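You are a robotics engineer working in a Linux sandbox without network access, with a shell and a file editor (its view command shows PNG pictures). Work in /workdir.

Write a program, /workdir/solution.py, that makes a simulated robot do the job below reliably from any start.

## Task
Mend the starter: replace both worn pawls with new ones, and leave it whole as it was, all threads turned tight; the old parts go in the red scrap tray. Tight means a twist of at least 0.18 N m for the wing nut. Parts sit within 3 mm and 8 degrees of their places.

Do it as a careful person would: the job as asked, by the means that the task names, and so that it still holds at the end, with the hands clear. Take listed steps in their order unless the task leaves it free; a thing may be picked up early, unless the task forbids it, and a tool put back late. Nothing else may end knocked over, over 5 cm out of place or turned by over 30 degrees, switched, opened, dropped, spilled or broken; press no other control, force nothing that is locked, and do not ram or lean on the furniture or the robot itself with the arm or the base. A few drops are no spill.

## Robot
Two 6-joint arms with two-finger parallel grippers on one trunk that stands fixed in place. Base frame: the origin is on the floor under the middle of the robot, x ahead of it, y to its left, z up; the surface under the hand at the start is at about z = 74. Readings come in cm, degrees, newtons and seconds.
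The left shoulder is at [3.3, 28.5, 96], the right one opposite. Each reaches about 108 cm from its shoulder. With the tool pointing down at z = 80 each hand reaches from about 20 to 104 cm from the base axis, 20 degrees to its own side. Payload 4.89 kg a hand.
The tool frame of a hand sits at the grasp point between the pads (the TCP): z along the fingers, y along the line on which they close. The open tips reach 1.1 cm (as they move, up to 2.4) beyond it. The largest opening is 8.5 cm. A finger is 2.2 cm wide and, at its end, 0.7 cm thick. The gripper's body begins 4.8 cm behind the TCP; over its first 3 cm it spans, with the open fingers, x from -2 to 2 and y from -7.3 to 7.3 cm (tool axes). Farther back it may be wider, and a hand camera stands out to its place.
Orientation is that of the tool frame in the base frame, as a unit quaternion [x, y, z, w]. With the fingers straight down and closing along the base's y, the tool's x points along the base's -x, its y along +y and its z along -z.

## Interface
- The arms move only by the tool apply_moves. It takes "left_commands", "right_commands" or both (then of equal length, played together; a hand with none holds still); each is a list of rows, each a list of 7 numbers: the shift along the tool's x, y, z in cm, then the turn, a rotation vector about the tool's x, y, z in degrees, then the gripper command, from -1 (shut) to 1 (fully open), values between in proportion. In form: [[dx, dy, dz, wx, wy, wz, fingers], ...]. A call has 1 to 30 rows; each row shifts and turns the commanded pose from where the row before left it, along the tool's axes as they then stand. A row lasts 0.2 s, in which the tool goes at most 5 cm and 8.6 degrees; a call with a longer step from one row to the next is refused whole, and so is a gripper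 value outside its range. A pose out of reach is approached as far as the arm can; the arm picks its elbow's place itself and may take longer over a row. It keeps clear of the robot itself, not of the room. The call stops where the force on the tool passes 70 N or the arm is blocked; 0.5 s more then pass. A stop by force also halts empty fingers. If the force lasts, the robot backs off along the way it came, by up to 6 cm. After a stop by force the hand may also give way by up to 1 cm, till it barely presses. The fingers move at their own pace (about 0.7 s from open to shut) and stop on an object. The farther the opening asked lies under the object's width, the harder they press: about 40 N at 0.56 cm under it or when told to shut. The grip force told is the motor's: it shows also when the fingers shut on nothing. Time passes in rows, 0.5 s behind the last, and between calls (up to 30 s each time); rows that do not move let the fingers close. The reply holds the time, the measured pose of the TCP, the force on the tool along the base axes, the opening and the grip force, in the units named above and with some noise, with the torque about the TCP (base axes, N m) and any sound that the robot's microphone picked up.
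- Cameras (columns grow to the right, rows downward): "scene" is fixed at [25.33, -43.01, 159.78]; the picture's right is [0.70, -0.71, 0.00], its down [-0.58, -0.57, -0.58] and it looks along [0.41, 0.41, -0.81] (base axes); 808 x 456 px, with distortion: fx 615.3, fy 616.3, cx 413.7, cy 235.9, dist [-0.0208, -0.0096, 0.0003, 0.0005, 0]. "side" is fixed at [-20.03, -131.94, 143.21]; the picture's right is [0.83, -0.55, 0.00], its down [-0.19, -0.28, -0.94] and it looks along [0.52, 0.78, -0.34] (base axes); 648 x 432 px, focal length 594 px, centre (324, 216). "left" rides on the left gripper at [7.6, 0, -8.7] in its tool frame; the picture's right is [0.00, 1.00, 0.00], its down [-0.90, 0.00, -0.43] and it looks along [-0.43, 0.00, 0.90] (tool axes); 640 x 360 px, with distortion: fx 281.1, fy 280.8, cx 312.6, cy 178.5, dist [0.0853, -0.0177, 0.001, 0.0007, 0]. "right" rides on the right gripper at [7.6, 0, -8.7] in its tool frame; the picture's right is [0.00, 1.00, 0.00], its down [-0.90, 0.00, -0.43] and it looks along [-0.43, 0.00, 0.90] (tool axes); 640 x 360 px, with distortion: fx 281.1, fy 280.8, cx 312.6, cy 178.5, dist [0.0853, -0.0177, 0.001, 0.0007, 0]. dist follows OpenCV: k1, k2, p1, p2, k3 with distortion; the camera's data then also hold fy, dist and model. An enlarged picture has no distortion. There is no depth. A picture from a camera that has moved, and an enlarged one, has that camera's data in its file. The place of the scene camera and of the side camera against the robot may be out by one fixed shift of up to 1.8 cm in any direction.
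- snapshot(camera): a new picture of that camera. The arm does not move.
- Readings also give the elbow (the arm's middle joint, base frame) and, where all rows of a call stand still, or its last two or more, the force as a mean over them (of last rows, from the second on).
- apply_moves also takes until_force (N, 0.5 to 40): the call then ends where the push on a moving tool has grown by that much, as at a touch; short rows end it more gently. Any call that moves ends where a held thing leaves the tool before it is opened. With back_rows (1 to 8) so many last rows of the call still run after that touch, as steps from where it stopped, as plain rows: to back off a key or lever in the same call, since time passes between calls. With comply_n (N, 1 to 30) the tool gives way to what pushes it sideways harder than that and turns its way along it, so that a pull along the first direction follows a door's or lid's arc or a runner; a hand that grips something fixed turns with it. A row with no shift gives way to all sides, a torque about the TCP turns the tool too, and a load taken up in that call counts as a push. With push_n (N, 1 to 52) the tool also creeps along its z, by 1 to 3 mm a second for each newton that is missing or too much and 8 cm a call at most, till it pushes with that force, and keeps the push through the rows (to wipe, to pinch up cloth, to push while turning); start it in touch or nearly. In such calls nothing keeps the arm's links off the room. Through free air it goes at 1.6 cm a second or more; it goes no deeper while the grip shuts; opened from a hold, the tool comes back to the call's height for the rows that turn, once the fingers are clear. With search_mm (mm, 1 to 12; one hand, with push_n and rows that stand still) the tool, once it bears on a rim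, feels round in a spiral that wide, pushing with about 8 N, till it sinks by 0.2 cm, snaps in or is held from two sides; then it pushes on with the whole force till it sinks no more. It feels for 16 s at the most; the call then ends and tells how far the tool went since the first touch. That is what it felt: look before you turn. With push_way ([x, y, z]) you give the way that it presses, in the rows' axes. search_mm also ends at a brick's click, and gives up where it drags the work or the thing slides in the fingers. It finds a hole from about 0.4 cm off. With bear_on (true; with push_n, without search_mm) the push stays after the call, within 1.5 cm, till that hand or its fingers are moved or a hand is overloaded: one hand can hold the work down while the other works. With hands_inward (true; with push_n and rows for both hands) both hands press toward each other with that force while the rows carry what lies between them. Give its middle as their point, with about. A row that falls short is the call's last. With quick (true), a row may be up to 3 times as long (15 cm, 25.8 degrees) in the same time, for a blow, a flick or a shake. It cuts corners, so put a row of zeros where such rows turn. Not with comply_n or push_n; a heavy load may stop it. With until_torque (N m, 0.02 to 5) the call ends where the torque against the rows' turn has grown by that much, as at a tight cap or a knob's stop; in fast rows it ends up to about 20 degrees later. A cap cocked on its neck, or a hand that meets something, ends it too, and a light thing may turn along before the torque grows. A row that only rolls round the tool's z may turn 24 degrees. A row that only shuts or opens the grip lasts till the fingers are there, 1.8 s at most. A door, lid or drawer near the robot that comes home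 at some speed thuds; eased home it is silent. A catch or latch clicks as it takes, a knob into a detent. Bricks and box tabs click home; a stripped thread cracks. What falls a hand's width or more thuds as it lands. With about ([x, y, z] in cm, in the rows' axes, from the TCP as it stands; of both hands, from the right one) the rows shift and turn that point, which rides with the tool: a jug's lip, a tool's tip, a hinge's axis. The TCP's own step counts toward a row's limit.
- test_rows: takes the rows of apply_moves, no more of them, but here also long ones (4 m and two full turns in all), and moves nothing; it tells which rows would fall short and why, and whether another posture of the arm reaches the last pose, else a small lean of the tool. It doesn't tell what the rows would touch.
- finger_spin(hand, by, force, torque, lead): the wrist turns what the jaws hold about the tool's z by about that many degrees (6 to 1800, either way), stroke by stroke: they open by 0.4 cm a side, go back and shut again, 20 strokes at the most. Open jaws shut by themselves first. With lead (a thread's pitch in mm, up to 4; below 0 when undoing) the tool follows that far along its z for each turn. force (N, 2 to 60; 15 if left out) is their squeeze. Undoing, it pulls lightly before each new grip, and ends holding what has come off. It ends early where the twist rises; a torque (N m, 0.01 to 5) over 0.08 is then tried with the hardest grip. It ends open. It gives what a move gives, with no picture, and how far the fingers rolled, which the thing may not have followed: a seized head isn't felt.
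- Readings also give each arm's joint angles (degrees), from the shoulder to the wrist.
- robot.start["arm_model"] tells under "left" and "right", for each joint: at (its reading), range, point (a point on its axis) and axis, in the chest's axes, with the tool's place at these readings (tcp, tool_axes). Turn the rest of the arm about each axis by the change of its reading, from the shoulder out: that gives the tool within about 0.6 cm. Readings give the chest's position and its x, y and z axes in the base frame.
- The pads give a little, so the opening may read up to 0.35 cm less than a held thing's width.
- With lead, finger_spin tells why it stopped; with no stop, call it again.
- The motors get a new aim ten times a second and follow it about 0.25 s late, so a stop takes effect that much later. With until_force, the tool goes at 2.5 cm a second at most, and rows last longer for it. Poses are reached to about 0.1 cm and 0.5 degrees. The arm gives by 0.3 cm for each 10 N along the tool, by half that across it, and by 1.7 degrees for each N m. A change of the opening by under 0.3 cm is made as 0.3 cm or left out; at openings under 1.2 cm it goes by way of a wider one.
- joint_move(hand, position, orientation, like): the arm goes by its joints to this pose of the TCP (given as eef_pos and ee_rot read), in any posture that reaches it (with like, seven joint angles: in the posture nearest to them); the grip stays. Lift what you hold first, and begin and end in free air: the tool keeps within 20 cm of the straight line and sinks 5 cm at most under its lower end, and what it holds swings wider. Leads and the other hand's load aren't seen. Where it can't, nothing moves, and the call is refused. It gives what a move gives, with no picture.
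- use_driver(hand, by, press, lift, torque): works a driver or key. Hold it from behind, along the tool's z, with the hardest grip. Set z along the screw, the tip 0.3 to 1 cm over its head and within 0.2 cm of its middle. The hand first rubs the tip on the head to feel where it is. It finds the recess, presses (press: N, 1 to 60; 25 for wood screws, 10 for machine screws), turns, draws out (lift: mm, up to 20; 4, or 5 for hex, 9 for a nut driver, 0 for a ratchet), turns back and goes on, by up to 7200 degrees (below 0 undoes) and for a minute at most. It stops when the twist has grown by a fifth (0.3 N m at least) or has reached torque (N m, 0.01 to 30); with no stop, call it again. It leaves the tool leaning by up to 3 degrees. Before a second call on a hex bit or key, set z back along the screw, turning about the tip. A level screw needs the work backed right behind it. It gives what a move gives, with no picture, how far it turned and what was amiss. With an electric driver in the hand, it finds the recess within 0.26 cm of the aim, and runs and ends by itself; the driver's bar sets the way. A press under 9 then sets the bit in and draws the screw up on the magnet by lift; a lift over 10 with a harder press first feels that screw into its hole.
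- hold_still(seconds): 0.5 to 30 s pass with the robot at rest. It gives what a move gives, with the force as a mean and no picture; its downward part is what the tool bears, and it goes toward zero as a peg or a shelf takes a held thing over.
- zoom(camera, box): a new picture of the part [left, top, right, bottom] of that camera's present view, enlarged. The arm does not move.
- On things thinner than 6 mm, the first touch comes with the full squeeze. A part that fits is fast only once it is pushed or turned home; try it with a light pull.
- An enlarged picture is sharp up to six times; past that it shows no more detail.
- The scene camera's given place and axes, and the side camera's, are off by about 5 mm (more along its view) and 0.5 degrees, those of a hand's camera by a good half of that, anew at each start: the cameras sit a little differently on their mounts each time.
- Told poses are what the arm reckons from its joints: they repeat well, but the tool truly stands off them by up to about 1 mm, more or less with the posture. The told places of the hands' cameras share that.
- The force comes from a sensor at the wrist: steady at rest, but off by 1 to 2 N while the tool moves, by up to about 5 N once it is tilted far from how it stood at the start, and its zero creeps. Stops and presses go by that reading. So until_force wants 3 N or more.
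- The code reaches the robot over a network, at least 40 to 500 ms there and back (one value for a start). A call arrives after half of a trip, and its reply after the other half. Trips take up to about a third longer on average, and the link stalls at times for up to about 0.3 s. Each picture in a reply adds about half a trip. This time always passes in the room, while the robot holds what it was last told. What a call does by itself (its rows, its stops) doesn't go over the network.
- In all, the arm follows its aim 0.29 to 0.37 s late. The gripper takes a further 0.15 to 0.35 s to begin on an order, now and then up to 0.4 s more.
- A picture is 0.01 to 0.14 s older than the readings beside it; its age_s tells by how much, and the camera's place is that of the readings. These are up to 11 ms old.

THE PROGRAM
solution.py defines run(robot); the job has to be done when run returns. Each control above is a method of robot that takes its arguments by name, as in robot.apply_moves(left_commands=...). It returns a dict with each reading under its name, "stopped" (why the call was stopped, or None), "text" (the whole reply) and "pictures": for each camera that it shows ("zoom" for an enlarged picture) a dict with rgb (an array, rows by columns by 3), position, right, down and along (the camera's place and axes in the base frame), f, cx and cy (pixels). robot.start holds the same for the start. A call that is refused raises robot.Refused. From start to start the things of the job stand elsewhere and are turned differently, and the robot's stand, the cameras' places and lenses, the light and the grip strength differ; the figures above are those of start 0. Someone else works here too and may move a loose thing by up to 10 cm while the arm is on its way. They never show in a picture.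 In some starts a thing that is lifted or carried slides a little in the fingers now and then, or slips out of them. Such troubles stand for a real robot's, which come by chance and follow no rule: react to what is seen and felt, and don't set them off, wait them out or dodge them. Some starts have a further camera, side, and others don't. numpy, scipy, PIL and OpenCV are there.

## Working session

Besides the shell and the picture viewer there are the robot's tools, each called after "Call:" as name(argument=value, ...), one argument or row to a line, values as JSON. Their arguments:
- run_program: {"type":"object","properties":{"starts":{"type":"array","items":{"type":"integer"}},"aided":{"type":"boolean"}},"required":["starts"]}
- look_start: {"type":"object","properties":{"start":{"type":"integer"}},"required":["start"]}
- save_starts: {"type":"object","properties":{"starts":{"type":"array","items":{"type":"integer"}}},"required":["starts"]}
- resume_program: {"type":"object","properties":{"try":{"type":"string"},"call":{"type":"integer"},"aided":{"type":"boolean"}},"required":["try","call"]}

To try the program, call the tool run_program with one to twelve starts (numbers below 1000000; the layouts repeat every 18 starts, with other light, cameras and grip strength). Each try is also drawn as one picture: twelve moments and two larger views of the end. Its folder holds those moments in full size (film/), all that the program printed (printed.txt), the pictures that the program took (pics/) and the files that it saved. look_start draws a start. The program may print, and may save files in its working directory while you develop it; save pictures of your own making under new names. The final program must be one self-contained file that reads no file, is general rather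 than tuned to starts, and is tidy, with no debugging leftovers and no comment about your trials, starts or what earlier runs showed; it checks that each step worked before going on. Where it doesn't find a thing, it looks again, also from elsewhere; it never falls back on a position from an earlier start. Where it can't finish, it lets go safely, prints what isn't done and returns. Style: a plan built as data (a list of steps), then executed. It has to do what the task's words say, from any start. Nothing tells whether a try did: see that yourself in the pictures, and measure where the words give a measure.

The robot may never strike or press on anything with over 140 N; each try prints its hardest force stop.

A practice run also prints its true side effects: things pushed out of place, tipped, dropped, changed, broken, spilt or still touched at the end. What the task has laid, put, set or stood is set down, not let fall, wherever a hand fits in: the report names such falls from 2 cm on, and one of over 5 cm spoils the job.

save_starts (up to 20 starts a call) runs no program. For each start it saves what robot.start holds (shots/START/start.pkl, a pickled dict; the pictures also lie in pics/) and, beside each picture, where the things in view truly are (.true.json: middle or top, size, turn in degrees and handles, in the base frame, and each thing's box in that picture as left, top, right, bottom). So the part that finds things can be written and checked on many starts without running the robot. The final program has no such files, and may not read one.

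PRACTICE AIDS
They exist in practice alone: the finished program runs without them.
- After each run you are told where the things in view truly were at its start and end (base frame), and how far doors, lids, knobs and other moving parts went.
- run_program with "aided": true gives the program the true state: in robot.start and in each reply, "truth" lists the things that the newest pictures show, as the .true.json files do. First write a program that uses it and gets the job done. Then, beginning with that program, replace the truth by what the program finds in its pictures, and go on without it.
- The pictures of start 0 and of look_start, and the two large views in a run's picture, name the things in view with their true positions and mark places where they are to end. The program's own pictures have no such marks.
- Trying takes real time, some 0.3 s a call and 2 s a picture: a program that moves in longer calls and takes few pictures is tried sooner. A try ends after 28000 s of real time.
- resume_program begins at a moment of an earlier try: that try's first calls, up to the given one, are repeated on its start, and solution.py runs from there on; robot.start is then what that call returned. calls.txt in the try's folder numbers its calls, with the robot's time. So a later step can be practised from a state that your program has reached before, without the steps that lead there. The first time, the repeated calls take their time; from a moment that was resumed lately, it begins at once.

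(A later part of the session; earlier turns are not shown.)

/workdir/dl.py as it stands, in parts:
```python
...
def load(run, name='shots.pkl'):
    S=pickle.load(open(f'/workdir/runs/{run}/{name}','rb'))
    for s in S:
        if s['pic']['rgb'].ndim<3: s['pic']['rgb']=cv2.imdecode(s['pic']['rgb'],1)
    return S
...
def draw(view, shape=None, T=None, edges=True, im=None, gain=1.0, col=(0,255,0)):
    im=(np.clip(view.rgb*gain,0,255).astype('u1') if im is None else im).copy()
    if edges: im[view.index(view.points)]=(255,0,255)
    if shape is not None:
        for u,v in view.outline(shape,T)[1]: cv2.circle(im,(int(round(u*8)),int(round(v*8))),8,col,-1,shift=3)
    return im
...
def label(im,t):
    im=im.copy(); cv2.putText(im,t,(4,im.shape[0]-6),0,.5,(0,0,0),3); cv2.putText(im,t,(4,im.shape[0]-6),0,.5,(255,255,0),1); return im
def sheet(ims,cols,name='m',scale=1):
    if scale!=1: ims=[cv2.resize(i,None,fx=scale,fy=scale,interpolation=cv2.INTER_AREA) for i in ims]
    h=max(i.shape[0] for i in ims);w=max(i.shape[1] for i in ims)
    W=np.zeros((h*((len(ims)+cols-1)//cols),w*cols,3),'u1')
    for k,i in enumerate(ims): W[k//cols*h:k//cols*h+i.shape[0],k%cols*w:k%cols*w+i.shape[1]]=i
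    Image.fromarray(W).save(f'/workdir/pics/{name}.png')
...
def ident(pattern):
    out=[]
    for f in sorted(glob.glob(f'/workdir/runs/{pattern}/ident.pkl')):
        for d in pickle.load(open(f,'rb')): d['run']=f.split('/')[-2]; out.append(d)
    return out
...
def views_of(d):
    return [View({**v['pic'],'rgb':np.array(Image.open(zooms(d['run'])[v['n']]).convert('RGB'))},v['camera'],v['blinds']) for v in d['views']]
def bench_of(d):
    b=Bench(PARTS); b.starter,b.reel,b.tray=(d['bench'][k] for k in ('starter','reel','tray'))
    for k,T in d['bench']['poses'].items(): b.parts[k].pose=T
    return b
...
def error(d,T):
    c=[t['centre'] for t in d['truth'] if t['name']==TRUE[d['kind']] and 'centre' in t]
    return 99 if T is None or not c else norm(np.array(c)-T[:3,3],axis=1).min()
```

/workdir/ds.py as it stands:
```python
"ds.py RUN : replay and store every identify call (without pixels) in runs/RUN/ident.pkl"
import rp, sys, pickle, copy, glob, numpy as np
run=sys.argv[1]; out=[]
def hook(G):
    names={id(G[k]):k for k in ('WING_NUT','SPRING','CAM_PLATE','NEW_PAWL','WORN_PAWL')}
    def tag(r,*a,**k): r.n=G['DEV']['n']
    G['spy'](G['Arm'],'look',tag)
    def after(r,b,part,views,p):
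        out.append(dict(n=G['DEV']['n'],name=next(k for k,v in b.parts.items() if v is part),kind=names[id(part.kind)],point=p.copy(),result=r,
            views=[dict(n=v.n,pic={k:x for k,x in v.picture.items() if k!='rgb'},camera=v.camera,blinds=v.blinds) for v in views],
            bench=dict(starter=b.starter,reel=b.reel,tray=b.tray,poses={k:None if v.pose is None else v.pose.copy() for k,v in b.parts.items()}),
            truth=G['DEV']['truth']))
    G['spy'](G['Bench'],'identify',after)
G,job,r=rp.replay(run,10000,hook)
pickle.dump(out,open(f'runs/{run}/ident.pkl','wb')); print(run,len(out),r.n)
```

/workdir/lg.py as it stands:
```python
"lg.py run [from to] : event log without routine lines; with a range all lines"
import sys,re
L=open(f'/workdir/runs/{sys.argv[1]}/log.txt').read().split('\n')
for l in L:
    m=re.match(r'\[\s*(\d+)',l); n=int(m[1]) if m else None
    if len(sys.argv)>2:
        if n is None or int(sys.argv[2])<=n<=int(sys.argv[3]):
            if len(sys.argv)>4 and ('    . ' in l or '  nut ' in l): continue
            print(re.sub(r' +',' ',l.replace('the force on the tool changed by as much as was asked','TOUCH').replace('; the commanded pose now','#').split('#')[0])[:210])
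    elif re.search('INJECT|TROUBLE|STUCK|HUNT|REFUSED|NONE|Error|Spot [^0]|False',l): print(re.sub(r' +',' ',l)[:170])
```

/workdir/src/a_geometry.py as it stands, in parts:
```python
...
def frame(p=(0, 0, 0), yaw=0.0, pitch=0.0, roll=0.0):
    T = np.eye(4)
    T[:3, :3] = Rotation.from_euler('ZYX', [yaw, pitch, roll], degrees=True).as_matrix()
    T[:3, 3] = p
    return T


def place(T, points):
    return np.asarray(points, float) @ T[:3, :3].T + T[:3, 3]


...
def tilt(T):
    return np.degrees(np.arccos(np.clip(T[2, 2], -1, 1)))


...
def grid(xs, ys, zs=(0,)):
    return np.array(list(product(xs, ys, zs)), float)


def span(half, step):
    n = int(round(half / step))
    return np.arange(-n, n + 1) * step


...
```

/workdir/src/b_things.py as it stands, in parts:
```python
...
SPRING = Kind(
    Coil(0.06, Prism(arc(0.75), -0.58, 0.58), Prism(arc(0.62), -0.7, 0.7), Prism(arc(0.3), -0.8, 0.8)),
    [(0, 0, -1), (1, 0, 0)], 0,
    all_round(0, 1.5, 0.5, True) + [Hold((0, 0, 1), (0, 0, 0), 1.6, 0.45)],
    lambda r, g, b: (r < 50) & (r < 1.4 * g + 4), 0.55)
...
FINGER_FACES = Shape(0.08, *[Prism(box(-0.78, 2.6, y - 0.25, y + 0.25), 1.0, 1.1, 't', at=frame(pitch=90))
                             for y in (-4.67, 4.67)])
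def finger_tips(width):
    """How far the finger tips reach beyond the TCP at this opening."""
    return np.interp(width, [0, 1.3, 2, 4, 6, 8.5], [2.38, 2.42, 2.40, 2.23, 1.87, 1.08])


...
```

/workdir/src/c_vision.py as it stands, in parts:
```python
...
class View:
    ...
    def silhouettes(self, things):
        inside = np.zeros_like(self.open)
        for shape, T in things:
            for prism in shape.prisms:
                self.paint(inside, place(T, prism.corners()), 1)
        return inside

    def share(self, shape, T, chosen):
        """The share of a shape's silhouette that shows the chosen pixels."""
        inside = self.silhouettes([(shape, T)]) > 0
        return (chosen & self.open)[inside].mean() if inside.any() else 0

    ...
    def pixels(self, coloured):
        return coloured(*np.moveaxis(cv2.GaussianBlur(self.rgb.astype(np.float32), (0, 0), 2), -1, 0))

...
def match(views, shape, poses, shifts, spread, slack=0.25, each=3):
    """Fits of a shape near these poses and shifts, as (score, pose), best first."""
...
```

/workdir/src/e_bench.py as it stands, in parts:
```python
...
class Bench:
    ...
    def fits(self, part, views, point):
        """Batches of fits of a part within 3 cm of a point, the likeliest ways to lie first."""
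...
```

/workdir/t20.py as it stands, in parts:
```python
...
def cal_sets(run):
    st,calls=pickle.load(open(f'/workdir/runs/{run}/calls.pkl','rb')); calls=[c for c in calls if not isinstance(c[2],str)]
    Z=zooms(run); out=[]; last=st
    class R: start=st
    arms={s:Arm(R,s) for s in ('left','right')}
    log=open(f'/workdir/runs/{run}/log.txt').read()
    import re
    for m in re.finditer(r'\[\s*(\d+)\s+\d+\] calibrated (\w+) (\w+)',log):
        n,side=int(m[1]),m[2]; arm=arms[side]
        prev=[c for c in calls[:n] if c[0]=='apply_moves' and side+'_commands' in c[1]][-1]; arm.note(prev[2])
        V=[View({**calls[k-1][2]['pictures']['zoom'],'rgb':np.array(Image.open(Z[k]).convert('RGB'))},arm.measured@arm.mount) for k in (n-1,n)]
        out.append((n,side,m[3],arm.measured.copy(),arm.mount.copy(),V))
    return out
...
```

```bash
cd /workdir && export OMP_NUM_THREADS=1; cat > t22.py <<'E'
from dl import *
import sys
ims=[]
for a in sys.argv[1:]:
    run,n=a.split(':'); d=next(d for d in ident(run) if d['n']==int(n))
    b=bench_of(d); part=b.parts[d['name']]; V=views_of(d)
    s,T=max((f for batch in b.fits(part,V,d['point']) for f in batch),key=lambda f:f[0])
    v=V[-1]; px=v.pixels(part.kind.coloured); inside=v.silhouettes([(part.kind.shape,T)])>0
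    print(a,round(float(s),2),'err',round(error(d,T),2),'tilt',round(tilt(T)),'share',round(float(v.share(part.kind.shape,T,px)),2),'rgb pct',np.percentile(v.rgb[inside],[25,50,75],axis=0).round().tolist(),'img med',np.median(v.rgb.reshape(-1,3),0))
    for v in V: ims.append(label(draw(v,part.kind.shape,T,gain=1.0,edges=part.kind is not SPRING),f"{run} {n} {s:.2f}"))
sheet(ims,2)
E
python t22.py 018_start43:238 018_start43:202 018_start49:138
```

```text
018_start43:238 0.45 err 0.08 tilt 180 share 0.8 rgb pct [[36.0, 13.0, 7.0], [55.0, 21.0, 10.0], [66.0, 37.0, 18.0]] img med [82. 16. 12.]
018_start43:202 0.75 err 0.07 tilt 0 share 0.91 rgb pct [[21.0, 10.0, 5.0], [37.0, 19.0, 10.0], [47.0, 27.0, 13.0]] img med [76. 15. 11.]
018_start49:138 0.7 err 0.04 tilt 0 share 0.01 rgb pct [[21.0, 5.0, 2.0], [39.0, 13.0, 6.0], [100.0, 45.0, 24.0]] img med [112.  50.  28.]
```

View /workdir/pics/m.png

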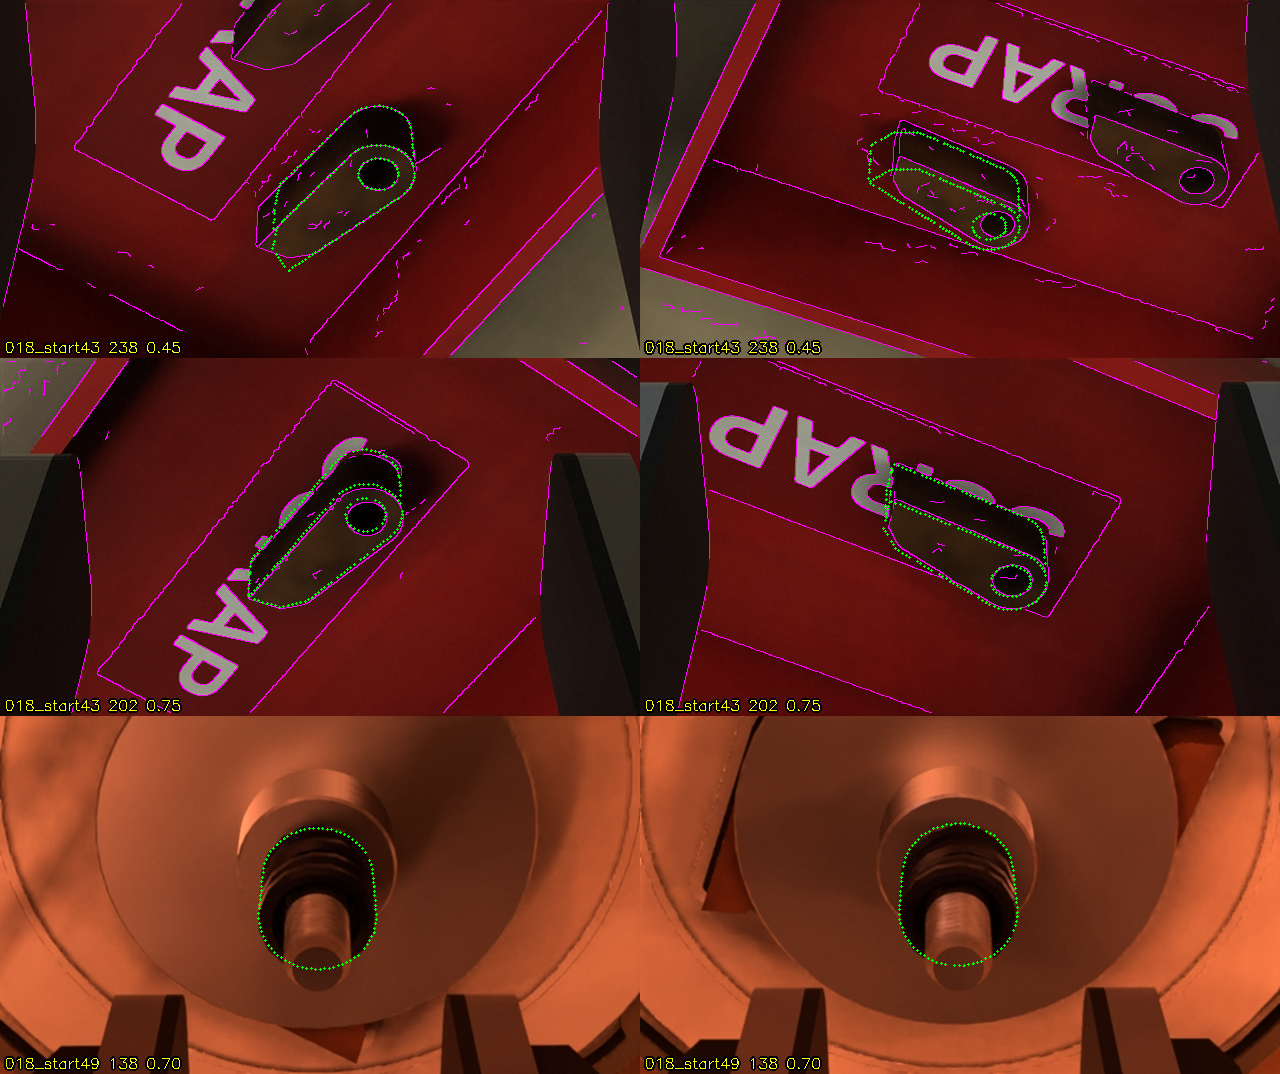

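```bash
cd /workdir && for r in runs/01[78]_*; do echo -n "${r#runs/} "; grep "identify new pawl 1 at" $r/log.txt | head -2 | sed 's/.*err//' | tr -d '\n'; echo; done; ls shots | tr '\n' ' '
```

```text
017_start30  [-0.07  0.06  0.05] [-0.07  0.04  0.05]
017_start31  [0.04 0.05 0.05] [ 0.07 -0.05  0.05]
017_start32  [-0.05  0.04  0.05] [-0.    0.04  0.05]
017_start34  [ 0.05 -0.02  0.05] [-0.02 -0.    0.05]
017_start35  [-0.02 -0.    0.05] [-0.05 -0.01  0.05]
017_start36  [0.05 0.19 0.05] [-0.11  0.26  0.05]
017_start37  [-0.08 -0.01  0.05] [-0.07  0.05  0.05]
017_start38  [-0.06  0.18  0.05] [23.59 57.52  0.71]
017_start39  [ 0.05 -0.03  0.05] [0.09 0.03 0.05]
017_start40  [ 0.01 -0.04  0.05] [13.35 40.37  0.05]
017_start41  [0.07 0.15 0.05] [0.03 0.13 0.05]
017_start42  [ 0.18 -0.04  0.05] [ 0.14 -0.02  0.05]
018_start41  [0.06 0.08 0.05] [0.1  0.11 0.05]
018_start43  [-0.09  0.02  0.05] [-0.03  0.11  0.05]
018_start44  [-0.07 -0.07  0.05] [ 32.07 -13.42   1.  ]
018_start45  [-0.1  -0.07  0.05] [-0.09  0.01  0.05]
018_start46  [ 0.08 -0.02  0.05] [ 0.11 -0.05  0.05]
018_start47  [ 18.84 -16.27   0.72] [0.01 0.05 0.05]
018_start48  [0.03 0.1  0.05] [24.21 -5.64  0.07]
018_start49  [0.25 0.01 0.1 ] [0.15 0.09 0.1 ]
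018_start50  [0.04 0.02 0.05] [ 0.07 -0.02  0.05]
018_start51  [ 12.47 -18.39   0.91] [-0.04 -0.02  0.05]
018_start52  [0.18 0.07 0.05] [0.12 0.09 0.05]
018_start53  [ 0.07 -0.01  0.05] [ 0.08 -0.06  0.05]
0 1 10 11 12 13 14 15 16 17 2 3 4 5 6 7 8 9 
```

Call:
save_starts(
  starts=[49,100,101,102,103,104,105,106,107,108,109,110,111,112,113,114,115,116,117,118],
)

```text
shots/49: start.pkl, pics/000_scene.true.json, pics/000_right.true.json, pics/000_left.true.json, pics/000_side.true.json
shots/100: start.pkl, pics/000_scene.true.json, pics/000_right.true.json, pics/000_left.true.json, pics/000_side.true.json
shots/101: start.pkl, pics/000_scene.true.json, pics/000_right.true.json, pics/000_left.true.json, pics/000_side.true.json
shots/102: start.pkl, pics/000_scene.true.json, pics/000_right.true.json, pics/000_left.true.json, pics/000_side.true.json
shots/103: start.pkl, pics/000_scene.true.json, pics/000_right.true.json, pics/000_left.true.json, pics/000_side.true.json
shots/104: start.pkl, pics/000_scene.true.json, pics/000_right.true.json, pics/000_left.true.json, pics/000_side.true.json
shots/105: start.pkl, pics/000_scene.true.json, pics/000_right.true.json, pics/000_left.true.json, pics/000_side.true.json
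shots/106: start.pkl, pics/000_scene.true.json, pics/000_right.true.json, pics/000_left.true.json, pics/000_side.true.json
shots/107: start.pkl, pics/000_scene.true.json, pics/000_right.true.json, pics/000_left.true.json, pics/000_side.true.json
shots/108: start.pkl, pics/000_scene.true.json, pics/000_right.true.json, pics/000_left.true.json, pics/000_side.true.json
shots/109: start.pkl, pics/000_scene.true.json, pics/000_right.true.json, pics/000_left.true.json, pics/000_side.true.json
shots/110: start.pkl, pics/000_scene.true.json, pics/000_right.true.json, pics/000_left.true.json, pics/000_side.true.json
shots/111: start.pkl, pics/000_scene.true.json, pics/000_right.true.json, pics/000_left.true.json, pics/000_side.true.json
shots/112: start.pkl, pics/000_scene.true.json, pics/000_right.true.json, pics/000_left.true.json, pics/000_side.true.json
shots/113: start.pkl, pics/000_scene.true.json, pics/000_right.true.json, pics/000_left.true.json, pics/000_side.true.json
shots/114: start.pkl, pics/000_scene.true.json, pics/000_right.true.json, pics/000_left.true.json, pics/000_side.true.json
shots/115: start.pkl, pics/000_scene.true.json, pics/000_right.true.json, pics/000_left.true.json, pics/000_side.true.json
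shots/116: start.pkl, pics/000_scene.true.json, pics/000_right.true.json, pics/000_left.true.json, pics/000_side.true.json
shots/117: start.pkl, pics/000_scene.true.json, pics/000_right.true.json, pics/000_left.true.json, pics/000_side.true.json
shots/118: start.pkl, pics/000_scene.true.json, pics/000_right.true.json, pics/000_left.true.json, pics/000_side.true.json
```

Call:
save_starts(
  starts=[119,120,121,122,123,124,125,126,127,128,129,130,131,132,133,134,135,136,137,138],
)

```text
shots/119: start.pkl, pics/000_scene.true.json, pics/000_right.true.json, pics/000_left.true.json, pics/000_side.true.json
shots/120: start.pkl, pics/000_scene.true.json, pics/000_right.true.json, pics/000_left.true.json, pics/000_side.true.json
shots/121: start.pkl, pics/000_scene.true.json, pics/000_right.true.json, pics/000_left.true.json, pics/000_side.true.json
shots/122: start.pkl, pics/000_scene.true.json, pics/000_right.true.json, pics/000_left.true.json, pics/000_side.true.json
shots/123: start.pkl, pics/000_scene.true.json, pics/000_right.true.json, pics/000_left.true.json, pics/000_side.true.json
shots/124: start.pkl, pics/000_scene.true.json, pics/000_right.true.json, pics/000_left.true.json, pics/000_side.true.json
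shots/125: start.pkl, pics/000_scene.true.json, pics/000_right.true.json, pics/000_left.true.json, pics/000_side.true.json
shots/126: start.pkl, pics/000_scene.true.json, pics/000_right.true.json, pics/000_left.true.json, pics/000_side.true.json
shots/127: start.pkl, pics/000_scene.true.json, pics/000_right.true.json, pics/000_left.true.json, pics/000_side.true.json
shots/128: start.pkl, pics/000_scene.true.json, pics/000_right.true.json, pics/000_left.true.json, pics/000_side.true.json
shots/129: start.pkl, pics/000_scene.true.json, pics/000_right.true.json, pics/000_left.true.json, pics/000_side.true.json
shots/130: start.pkl, pics/000_scene.true.json, pics/000_right.true.json, pics/000_left.true.json, pics/000_side.true.json
shots/131: start.pkl, pics/000_scene.true.json, pics/000_right.true.json, pics/000_left.true.json, pics/000_side.true.json
shots/132: start.pkl, pics/000_scene.true.json, pics/000_right.true.json, pics/000_left.true.json, pics/000_side.true.json
shots/133: start.pkl, pics/000_scene.true.json, pics/000_right.true.json, pics/000_left.true.json, pics/000_side.true.json
shots/134: start.pkl, pics/000_scene.true.json, pics/000_right.true.json, pics/000_left.true.json, pics/000_side.true.json
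shots/135: start.pkl, pics/000_scene.true.json, pics/000_right.true.json, pics/000_left.true.json, pics/000_side.true.json
shots/136: start.pkl, pics/000_scene.true.json, pics/000_right.true.json, pics/000_left.true.json, pics/000_side.true.json
shots/137: start.pkl, pics/000_scene.true.json, pics/000_right.true.json, pics/000_left.true.json, pics/000_side.true.json
shots/138: start.pkl, pics/000_scene.true.json, pics/000_right.true.json, pics/000_left.true.json, pics/000_side.true.json
```

Call:
save_starts(
  starts=[139,140,141,142,143,144,145,146,147,148,149,150,151,152,153,154,155,156,157,158],
)

```text
shots/139: start.pkl, pics/000_scene.true.json, pics/000_right.true.json, pics/000_left.true.json, pics/000_side.true.json
shots/140: start.pkl, pics/000_scene.true.json, pics/000_right.true.json, pics/000_left.true.json, pics/000_side.true.json
shots/141: start.pkl, pics/000_scene.true.json, pics/000_right.true.json, pics/000_left.true.json, pics/000_side.true.json
shots/142: start.pkl, pics/000_scene.true.json, pics/000_right.true.json, pics/000_left.true.json, pics/000_side.true.json
shots/143: start.pkl, pics/000_scene.true.json, pics/000_right.true.json, pics/000_left.true.json, pics/000_side.true.json
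shots/144: start.pkl, pics/000_scene.true.json, pics/000_right.true.json, pics/000_left.true.json, pics/000_side.true.json
shots/145: start.pkl, pics/000_scene.true.json, pics/000_right.true.json, pics/000_left.true.json, pics/000_side.true.json
shots/146: start.pkl, pics/000_scene.true.json, pics/000_right.true.json, pics/000_left.true.json, pics/000_side.true.json
shots/147: start.pkl, pics/000_scene.true.json, pics/000_right.true.json, pics/000_left.true.json, pics/000_side.true.json
shots/148: start.pkl, pics/000_scene.true.json, pics/000_right.true.json, pics/000_left.true.json, pics/000_side.true.json
shots/149: start.pkl, pics/000_scene.true.json, pics/000_right.true.json, pics/000_left.true.json, pics/000_side.true.json
shots/150: start.pkl, pics/000_scene.true.json, pics/000_right.true.json, pics/000_left.true.json, pics/000_side.true.json
shots/151: start.pkl, pics/000_scene.true.json, pics/000_right.true.json, pics/000_left.true.json, pics/000_side.true.json
shots/152: start.pkl, pics/000_scene.true.json, pics/000_right.true.json, pics/000_left.true.json, pics/000_side.true.json
shots/153: start.pkl, pics/000_scene.true.json, pics/000_right.true.json, pics/000_left.true.json, pics/000_side.true.json
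shots/154: start.pkl, pics/000_scene.true.json, pics/000_right.true.json, pics/000_left.true.json, pics/000_side.true.json
shots/155: start.pkl, pics/000_scene.true.json, pics/000_right.true.json, pics/000_left.true.json, pics/000_side.true.json
shots/156: start.pkl, pics/000_scene.true.json, pics/000_right.true.json, pics/000_left.true.json, pics/000_side.true.json
shots/157: start.pkl, pics/000_scene.true.json, pics/000_right.true.json, pics/000_left.true.json, pics/000_side.true.json
shots/158: start.pkl, pics/000_scene.true.json, pics/000_right.true.json, pics/000_left.true.json, pics/000_side.true.json
```

```bash
cd /workdir && cat > t23.py <<'E'
from dl import *
ims=[]
for s in [49]+list(range(100,159)):
    st=pickle.load(open(f'shots/{s}/start.pkl','rb'))
    ims.append(label(np.hstack([cv2.resize(st['pictures'][c]['rgb'][...,:3],(128,72),interpolation=cv2.INTER_AREA) for c in ('left','right')]),str(s)))
sheet(ims,6)
E
python t23.py
```

```text
(no output)
```

View /workdir/pics/m.png

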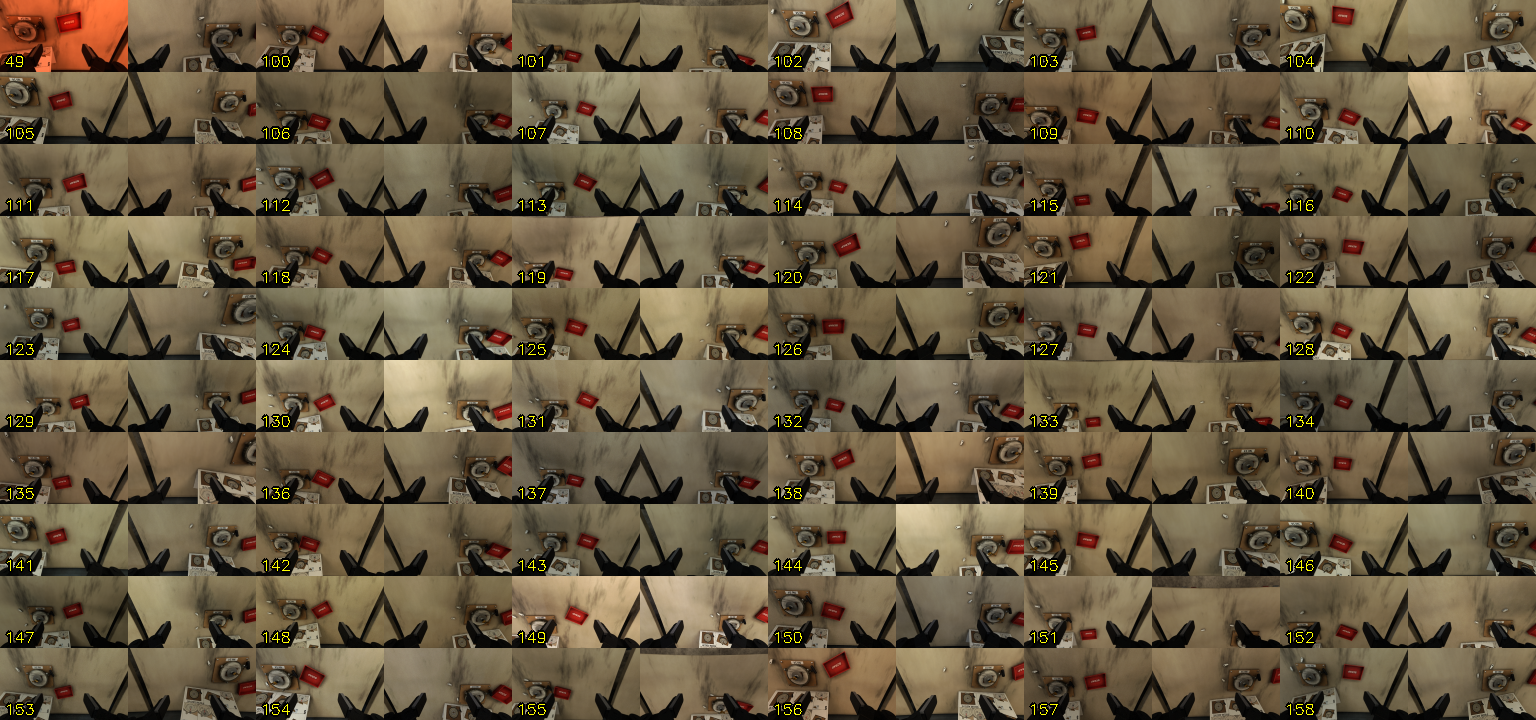

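```bash
cd /workdir && export OMP_NUM_THREADS=1; cat > t24.py <<'E'
from t20 import *
out={}
for d in sorted(glob.glob('/workdir/runs/01[4578]_*')):
    run=d.split('/')[-1]; row=[]
    st=pickle.load(open(d+'/calls.pkl','rb'))[0]
    for n,side,ok,M,mount,V in cal_sets(run):
        if ok!='True': continue
        s,T=match(V, FINGER_FACES, [M @ frame((0, 0, z)) for z in span(1.2, 0.2)], grid(span(1.0, 0.08), span(1.0, 0.08)), (0.5, 0.5, 0.5, 0.3, 0.3, 0.3), 0.12, each=9)[0]
        face=np.median(np.concatenate([v.rgb[v.silhouettes([(FINGER_FACES,T)])>0] for v in V]),0)
        rgb=st['pictures'][side]['rgb'][...,:3]; tab=np.median(rgb[30:220,100:540].reshape(-1,3),0)
        out[run,side]=(face,tab)
        row.append(f"{side[0]} face {face.astype(int)} tab {tab.astype(int)} tab/face {(tab/face).round(2)}")
    if int(run.split('start')[1])%3==1: print(run,*row,sep=' | ')
pickle.dump(out,open('faces.pkl','wb'))
F=np.array([f for f,t in out.values()]); Tb=np.array([t for f,t in out.values()])
q=[0,5,50,95,100]
print('face r/g,b/g,g',np.percentile(np.c_[F[:,0]/F[:,1],F[:,2]/F[:,1],F[:,1]],q,axis=0).T)
print('tab r/g,b/g,g',np.percentile(np.c_[Tb[:,0]/Tb[:,1],Tb[:,2]/Tb[:,1],Tb[:,1]],q,axis=0).T)
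R=Tb/F; print('tab/face',np.percentile(np.c_[R[:,0]/R[:,1],R[:,2]/R[:,1],R[:,1]],q,axis=0).T)
E
python t24.py
```

```text
014_start13 | r face [82 70 61] tab [141 114  84] tab/face [1.72 1.63 1.38] | l face [60 53 46] tab [107  87  65] tab/face [1.78 1.64 1.41]
014_start16 | r face [56 55 51] tab [125 110  79] tab/face [2.23 2.   1.55] | l face [44 41 35] tab [105  89  62] tab/face [2.39 2.17 1.77]
014_start4 | r face [76 71 62] tab [122 106  74] tab/face [1.61 1.49 1.19] | l face [53 50 44] tab [97 83 58] tab/face [1.83 1.66 1.32]
014_start7 | r face [87 86 86] tab [163 151 118] tab/face [1.87 1.76 1.37] | l face [80 76 74] tab [138 122  97] tab/face [1.72 1.61 1.31]
015_start19 | r face [49 48 49] tab [125 107  81] tab/face [2.55 2.23 1.65] | l face [63 61 59] tab [104  93  71] tab/face [1.65 1.52 1.2 ]
015_start22 | r face [67 66 62] tab [136 124  95] tab/face [2.03 1.88 1.53] | l face [50 48 40] tab [108  96  69] tab/face [2.16 2.   1.72]
015_start25 | r face [91 91 86] tab [134 124  92] tab/face [1.47 1.36 1.07] | l face [46 43 40] tab [124 108  77] tab/face [2.7  2.51 1.92]
015_start28 | r face [69 67 63] tab [122 106  80] tab/face [1.77 1.58 1.27] | l face [73 64 54] tab [131 106  74] tab/face [1.79 1.66 1.37]
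017_start31 | r face [73 70 61] tab [103  88  60] tab/face [1.41 1.26 0.98] | l face [66 63 56] tab [113  98  69] tab/face [1.71 1.56 1.23]
017_start34 | r face [59 57 55] tab [104  93  69] tab/face [1.76 1.63 1.25] | l face [60 55 48] tab [125 106  77] tab/face [2.08 1.93 1.6 ]
017_start37 | r face [58 55 54] tab [117 106  86] tab/face [2.02 1.93 1.59] | l face [57 58 60] tab [120 111  92] tab/face [2.11 1.91 1.53]
017_start40 | r face [48 45 40] tab [128 112  81] tab/face [2.67 2.49 2.02] | l face [60 54 44] tab [122 104  74] tab/face [2.03 1.93 1.68]
018_start43 | r face [62 63 63] tab [121 110  85] tab/face [1.95 1.75 1.35] | l face [51 53 52] tab [116 107  82] tab/face [2.27 2.02 1.58]
018_start46 | r face [63 63 56] tab [115 106  78] tab/face [1.83 1.68 1.39] | l face [55 53 45] tab [109  96  68] tab/face [1.98 1.81 1.51]
018_start49 | r face [73 66 59] tab [127 107  80] tab/face [1.74 1.62 1.36] | l face [94 40 20] tab [194  80  39] tab/face [2.06 2.   1.95]
018_start52 | r face [61 57 55] tab [129 109  84] tab/face [2.11 1.91 1.53] | l face [46 40 34] tab [117  95  67] tab/face [2.54 2.38 1.97]
face r/g,b/g,g [[  0.962   0.983   1.055   1.147   2.35 ]
 [  0.5     0.835   0.895   1.      1.066]
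 [ 40.     43.7    61.     90.    100.   ]]
tab r/g,b/g,g [[  1.057   1.08    1.15    1.231   2.425]
 [  0.487   0.69    0.735   0.796   0.829]
 [ 72.     87.35  107.    132.3   151.   ]]
tab/face [[1.024 1.053 1.083 1.121 1.144]
 [0.742 0.763 0.813 0.86  0.975]
 [1.122 1.344 1.748 2.239 2.512]]
```

```bash
cd /workdir && export OMP_NUM_THREADS=1; ls -d runs/01[78]_* | sed 's/runs.//' | grep -v "018_start43\|018_start49" | timeout 570 xargs -P2 -n1 python ds.py | grep "^01" | tr '\n' ' '
```

```text
017_start30 24 423 017_start31 24 419 017_start32 25 432 017_start34 27 443 017_start35 24 420 017_start36 26 428 017_start37 26 433 017_start38 27 434 017_start39 25 435 017_start40 25 419 017_start42 27 429 017_start41 36 466 018_start41 28 464 018_start44 42 518 018_start45 29 486 
```

```bash
cd /workdir && export OMP_NUM_THREADS=1; (ls -d runs/018_* | sed 's/runs.//' | while read r; do [ -f runs/$r/ident.pkl ] || echo $r; done | timeout 500 xargs -P2 -n1 python ds.py | grep "^01" | tr '\n' ' '); echo; python lg.py 018_start44 311 326 | cut -c1-200; grep "CHOOSE" runs/018_start44/log.txt | tail -14 | sed 's/  */ /g' | cut -c1-140; python lg.py 018_start41 240 252 | cut -c1-200; python t15.py 018_start44:313 018_start44:321
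```

```text
018_start46 29 448 018_start47 36 512 018_start48 30 474 018_start50 28 481 018_start52 25 433 018_start51 41 517 018_start53 26 459 
[311 599] . r 3 [80.89, -22.44, 81.12] q7 -40.4 w 2.6 F [-1.2, -1.0, 0.5] Mz 0.0 
[313 602] . r 11 [80.88, -22.45, 81.1] q7 39.6 w 2.6 F [-1.0, -0.7, 0.5] Mz -0.01 
[314 602] identify brake spring 2 at [ 80.9 -22.4 74.6] 0.97 [ 80.27 -22.42 74.81] yaw 3 tilt 0 | true [80.2, -22.4, 74.8] yaw -70.0 tilt 0 err [ 0.07 -0.02 0.01]
[314 602] CHOOSE right Seat w 1.5 2.1 tool [ 80.27 -22.42 76.73] [ 2.8 -0. ] held [ 0. -0. 1.91] True
[315 606] . r 6 [80.27, -22.39, 80.31] q7 1.6 w 2.6 F [-1.3, -0.1, 0.4] Mz -0.01 
[316 607] . r 2 [80.27, -22.39, 80.31] q7 1.6 w 2.08 F [-1.4, -0.3, 0.3] Mz -0.02 
[317 609] . r 8 {'until_force': 8} [80.31, -22.4, 77.07] q7 1.5 w 2.08 F [-2.9, -1.6, 6.6] Mz -0.01 
[317 609] TROUBLE the fingers met something
[318 611] . r 4 [80.3, -22.41, 80.08] q7 1.6 w 2.08 F [-1.3, 0.6, 0.3] Mz -0.02 
[319 613] . r 6 [80.2, -22.36, 81.29] q7 40.4 w 2.08 F [-0.5, -1.1, 0.3] Mz -0.03 
[321 616] . r 11 [80.21, -22.37, 81.3] q7 -40.0 w 2.08 F [-1.6, -0.3, -0.2] Mz -0.02 
[322 616] identify brake spring 2 at [ 80.3 -22.4 74.8] 0.97 [ 80.26 -22.42 74.8 ] yaw -3 tilt 0 | true [80.2, -22.4, 74.8] yaw -70.0 tilt 0 err [ 0.06 -0.02 -0. ]
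[322 616] CHOOSE right Seat w 1.5 2.2 tool [ 80.29 -22.57 76.71] [11.71 -0. ] held [0. 0. 1.92] True
[323 619] . r 5 [80.23, -22.6, 80.4] q7 -6.6 w 2.08 F [-1.0, -0.2, 1.0] Mz 0.02 
[324 620] . r 2 [80.23, -22.6, 80.39] q7 -6.7 w 2.08 F [-1.1, -0.2, 0.7] Mz 0.01 
[325 623] . r 8 {'until_force': 8} [80.24, -22.61, 77.06] q7 -6.8 w 2.08 F [-0.9, -0.5, 1.9] Mz 0.01 ["stopped in row 8 (right hand): TOUCH
[325 623] TROUBLE the fingers met something
[326 624] . r 4 [80.24, -22.62, 80.36] q7 -6.7 w 2.08 F [-0.7, -1.4, 0.4] Mz -0.01 

[298 578] CHOOSE right Seat w 1.5 2.6 tool [ 81.02 -27. 76.71] [ 0.41 -0. ] held [-0. 0. 1.91] True
[314 602] CHOOSE right Seat w 1.5 2.1 tool [ 80.27 -22.42 76.73] [ 2.8 -0. ] held [ 0. -0. 1.91] True
[322 616] CHOOSE right Seat w 1.5 2.2 tool [ 80.29 -22.57 76.71] [11.71 -0. ] held [0. 0. 1.92] True
[330 629] CHOOSE right Seat w 1.5 2.6 tool [ 80.25 -22.74 76.71] [-2.04 -0. ] held [0. 0. 1.91] True
[338 643] CHOOSE right Seat w 1.5 2.2 tool [ 80.29 -22.57 76.71] [12.51 -0. ] held [0. 0. 1.92] True
[346 657] CHOOSE right Seat w 1.5 2.1 tool [ 80.27 -22.44 76.71] [-1.01 -0. ] held [0. 0. 1.92] True
[354 670] CHOOSE right Seat w 1.5 2.6 tool [ 80.31 -22.74 76.71] [12.37 -0. ] held [0. 0. 1.91] True
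[362 683] CHOOSE right Seat w 1.5 2.2 tool [ 80.3 -22.58 76.71] [11.82 -0. ] held [ 0. -0. 1.93] True
[370 696] CHOOSE right Seat w 1.5 2.1 tool [ 80.25 -22.45 76.71] [-1.86 -0. ] held [0. 0. 1.92] True
[378 709] CHOOSE right Seat w 1.5 2.6 tool [ 80.26 -22.74 76.71] [-2.68 -0. ] held [0. 0. 1.91] True
[386 722] CHOOSE right Seat w 1.5 2.1 tool [ 80.24 -22.45 76.72] [-1.02 -0. ] held [-0. 0. 1.91] True
[394 736] CHOOSE right Seat w 1.5 2.1 tool [ 80.26 -22.45 76.71] [-1.71 -0. ] held [0. 0. 1.92] True
[401 749] CHOOSE right Seat w 1.5 2.6 tool [ 80.24 -22.74 76.71] [-2.63 -0. ] held [0. 0. 1.91] True
[421 788] CHOOSE right Seat w 1.5 2.6 tool [ 64.5 -15.03 76.66] [42.75 -0. ] held [-0. -0. 1.66] True
[240 473] identify worn pawl 2 at [71.9 40.5 75. ] 0.98 [71.92 40.53 74.96] yaw -25 tilt 0 | true [71.9, 40.5, 74.9] yaw -25.0 tilt 0 err [0.02 0.03 0.06]
[240 473] ===== fit the first new pawl
[241 480] . l 19 [70.22, -2.9, 80.95] q7 -39.9 w 4.49 F [0.1, 0.8, 0.1] Mz 0.0 
[243 483] . l 11 [70.25, -2.85, 80.99] q7 40.1 w 4.49 F [-0.2, 0.7, -0.5] Mz 0.01 
[244 483] sides 2 [0.98, 0.51, 0.79]
[244 483] identify new pawl 2 at [70.2 -2.9 74.5] 0.98 [70.04 -2.95 74.56] yaw -124 tilt 0 | true [70.1, -3.0, 74.5] yaw 236.0 tilt 0 err [-0.06 0.05 0.06]
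[244 483] CHOOSE left Seat w 3.39 4.49 tool [69.68 -3.07 76.69] [-44.37 -0. ] held [-0.18 0.04 2.12] True
[245 488] . l 8 [69.77, -3.05, 80.08] q7 -18.9 w 4.49 F [0.3, 0.3, -0.3] Mz 0.0 
[246 490] . l 7 {'until_force': 8} [69.76, -3.1, 77.15] q7 -18.7 w 4.49 F [-0.9, -0.7, 1.4] Mz 0.02 ["stopped in row 7 (left hand): TOUCH
[246 490] TROUBLE the fingers met something
[247 492] . l 3 [69.78, -3.04, 80.15] q7 -18.8 w 4.49 F [0.0, 0.5, -0.7] Mz 0.0 
[248 493] . l 3 [70.07, -2.9, 80.99] q7 -40.2 w 4.49 F [-0.5, 0.7, -0.4] Mz 0.0 
[250 497] . l 11 [70.03, -2.94, 81.04] q7 39.8 w 4.49 F [0.3, 0.5, -1.0] Mz 0.01 
[251 497] sides 2 [0.97, 0.53, 0.8]
[251 497] identify new pawl 2 at [70. -2.9 74.6] 0.97 [70.07 -2.96 74.53] yaw -124 tilt 0 | true [70.1, -3.0, 74.5] yaw 236.0 tilt 0 err [-0.03 0.04 0.03]
[251 497] CHOOSE left Seat w 3.39 4.09 tool [69.81 -2.97 76.66] [-44.24 -0. ] held [-0.18 0.04 2.12] True
[252 502] . l 8 [69.8, -2.92, 80.14] q7 -19.0 w 4.49 F [-0.1, 0.3, 0.0] Mz 0.01 
Traceback (most recent call last):
  File "/workdir/t15.py", line 5, in <module>
    run,n=a.split(':'); d=next(d for d in ident(run) if d['n']==int(n))
                          ~~~~^^^^^^^^^^^^^^^^^^^^^^^^^^^^^^^^^^^^^^^^^
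StopIteration
```

```bash
cd /workdir && python - <<'E'
from dl import *
def rows(run,lo,hi,edge):
    st,calls=pickle.load(open(f'runs/{run}/calls.pkl','rb')); calls=[c for c in calls if not isinstance(c[2],str)]
    for n,(name,kw,r) in enumerate(calls,1):
        if lo<=n<=hi and kw.get('until_force')==8:
            s='left' if 'left_commands' in kw else 'right'
            T=frame(r[s+'_eef_pos']); T[:3,:3]=Rotation.from_quat(r[s+'_ee_rot']).as_matrix(); w=r[s+'_width']
            tip=T[2,3]-finger_tips(w)
            inner=place(T,grid((-1.1,1.1),(-w/2,w/2)))[:,1].max(); mid=place(T,grid((-.75,.75),(-w/2,w/2)))[:,1].max()
            print(n,'room at corner %.2f mid %.2f  tip below board top %.2f'%(edge-inner,edge-mid,75.1-tip),bool(r['stopped']),r[s+'_contact_force'])
rows('018_start44',315,408,-20.45)
E
grep "starter \[" runs/018_start44/log.txt runs/018_start41/log.txt | cut -c1-120; python t15.py 018_start44:314 018_start41:244
```

```text
317 room at corner 0.85 mid 0.87  tip below board top 0.42 False [-2.9, -1.6, 6.6]
325 room at corner 0.92 mid 0.99  tip below board top 0.43 True [-0.9, -0.5, 1.9]
333 room at corner 0.95 mid 0.96  tip below board top 0.42 True [-0.3, -0.9, 1.4]
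341 room at corner 0.84 mid 0.91  tip below board top 0.44 False [-2.7, -1.8, 6.8]
349 room at corner 0.84 mid 0.85  tip below board top 0.41 True [-1.1, -0.8, 0.7]
357 room at corner 0.77 mid 0.85  tip below board top 0.42 False [-2.6, -1.5, 7.7]
365 room at corner 0.84 mid 0.91  tip below board top 0.44 False [-2.7, -1.6, 6.3]
373 room at corner 0.90 mid 0.91  tip below board top 0.43 False [-1.0, -1.0, 8.0]
381 room at corner 0.96 mid 0.98  tip below board top 0.42 False [-2.3, -1.3, 6.9]
389 room at corner 0.99 mid 1.00  tip below board top 0.44 True [-1.0, -0.3, 1.6]
396 room at corner 0.91 mid 0.92  tip below board top 0.44 True [-1.0, -0.5, 1.4]
404 room at corner 0.98 mid 1.00  tip below board top 0.44 False [-2.3, -1.5, 6.3]
runs/018_start44/log.txt:[ 10    10] starter [80.43 -9.78 74.  ] yaw 0 tilt 0
runs/018_start44/log.txt:[ 39    78] starter [ 80.49 -10.    74.  ] yaw 0 tilt 0
runs/018_start41/log.txt:[ 10    11] starter [80.38 10.08 74.  ] yaw 0 tilt 0
runs/018_start41/log.txt:[ 36    79] starter [80.5  10.01 74.  ] yaw 0 tilt 0
```

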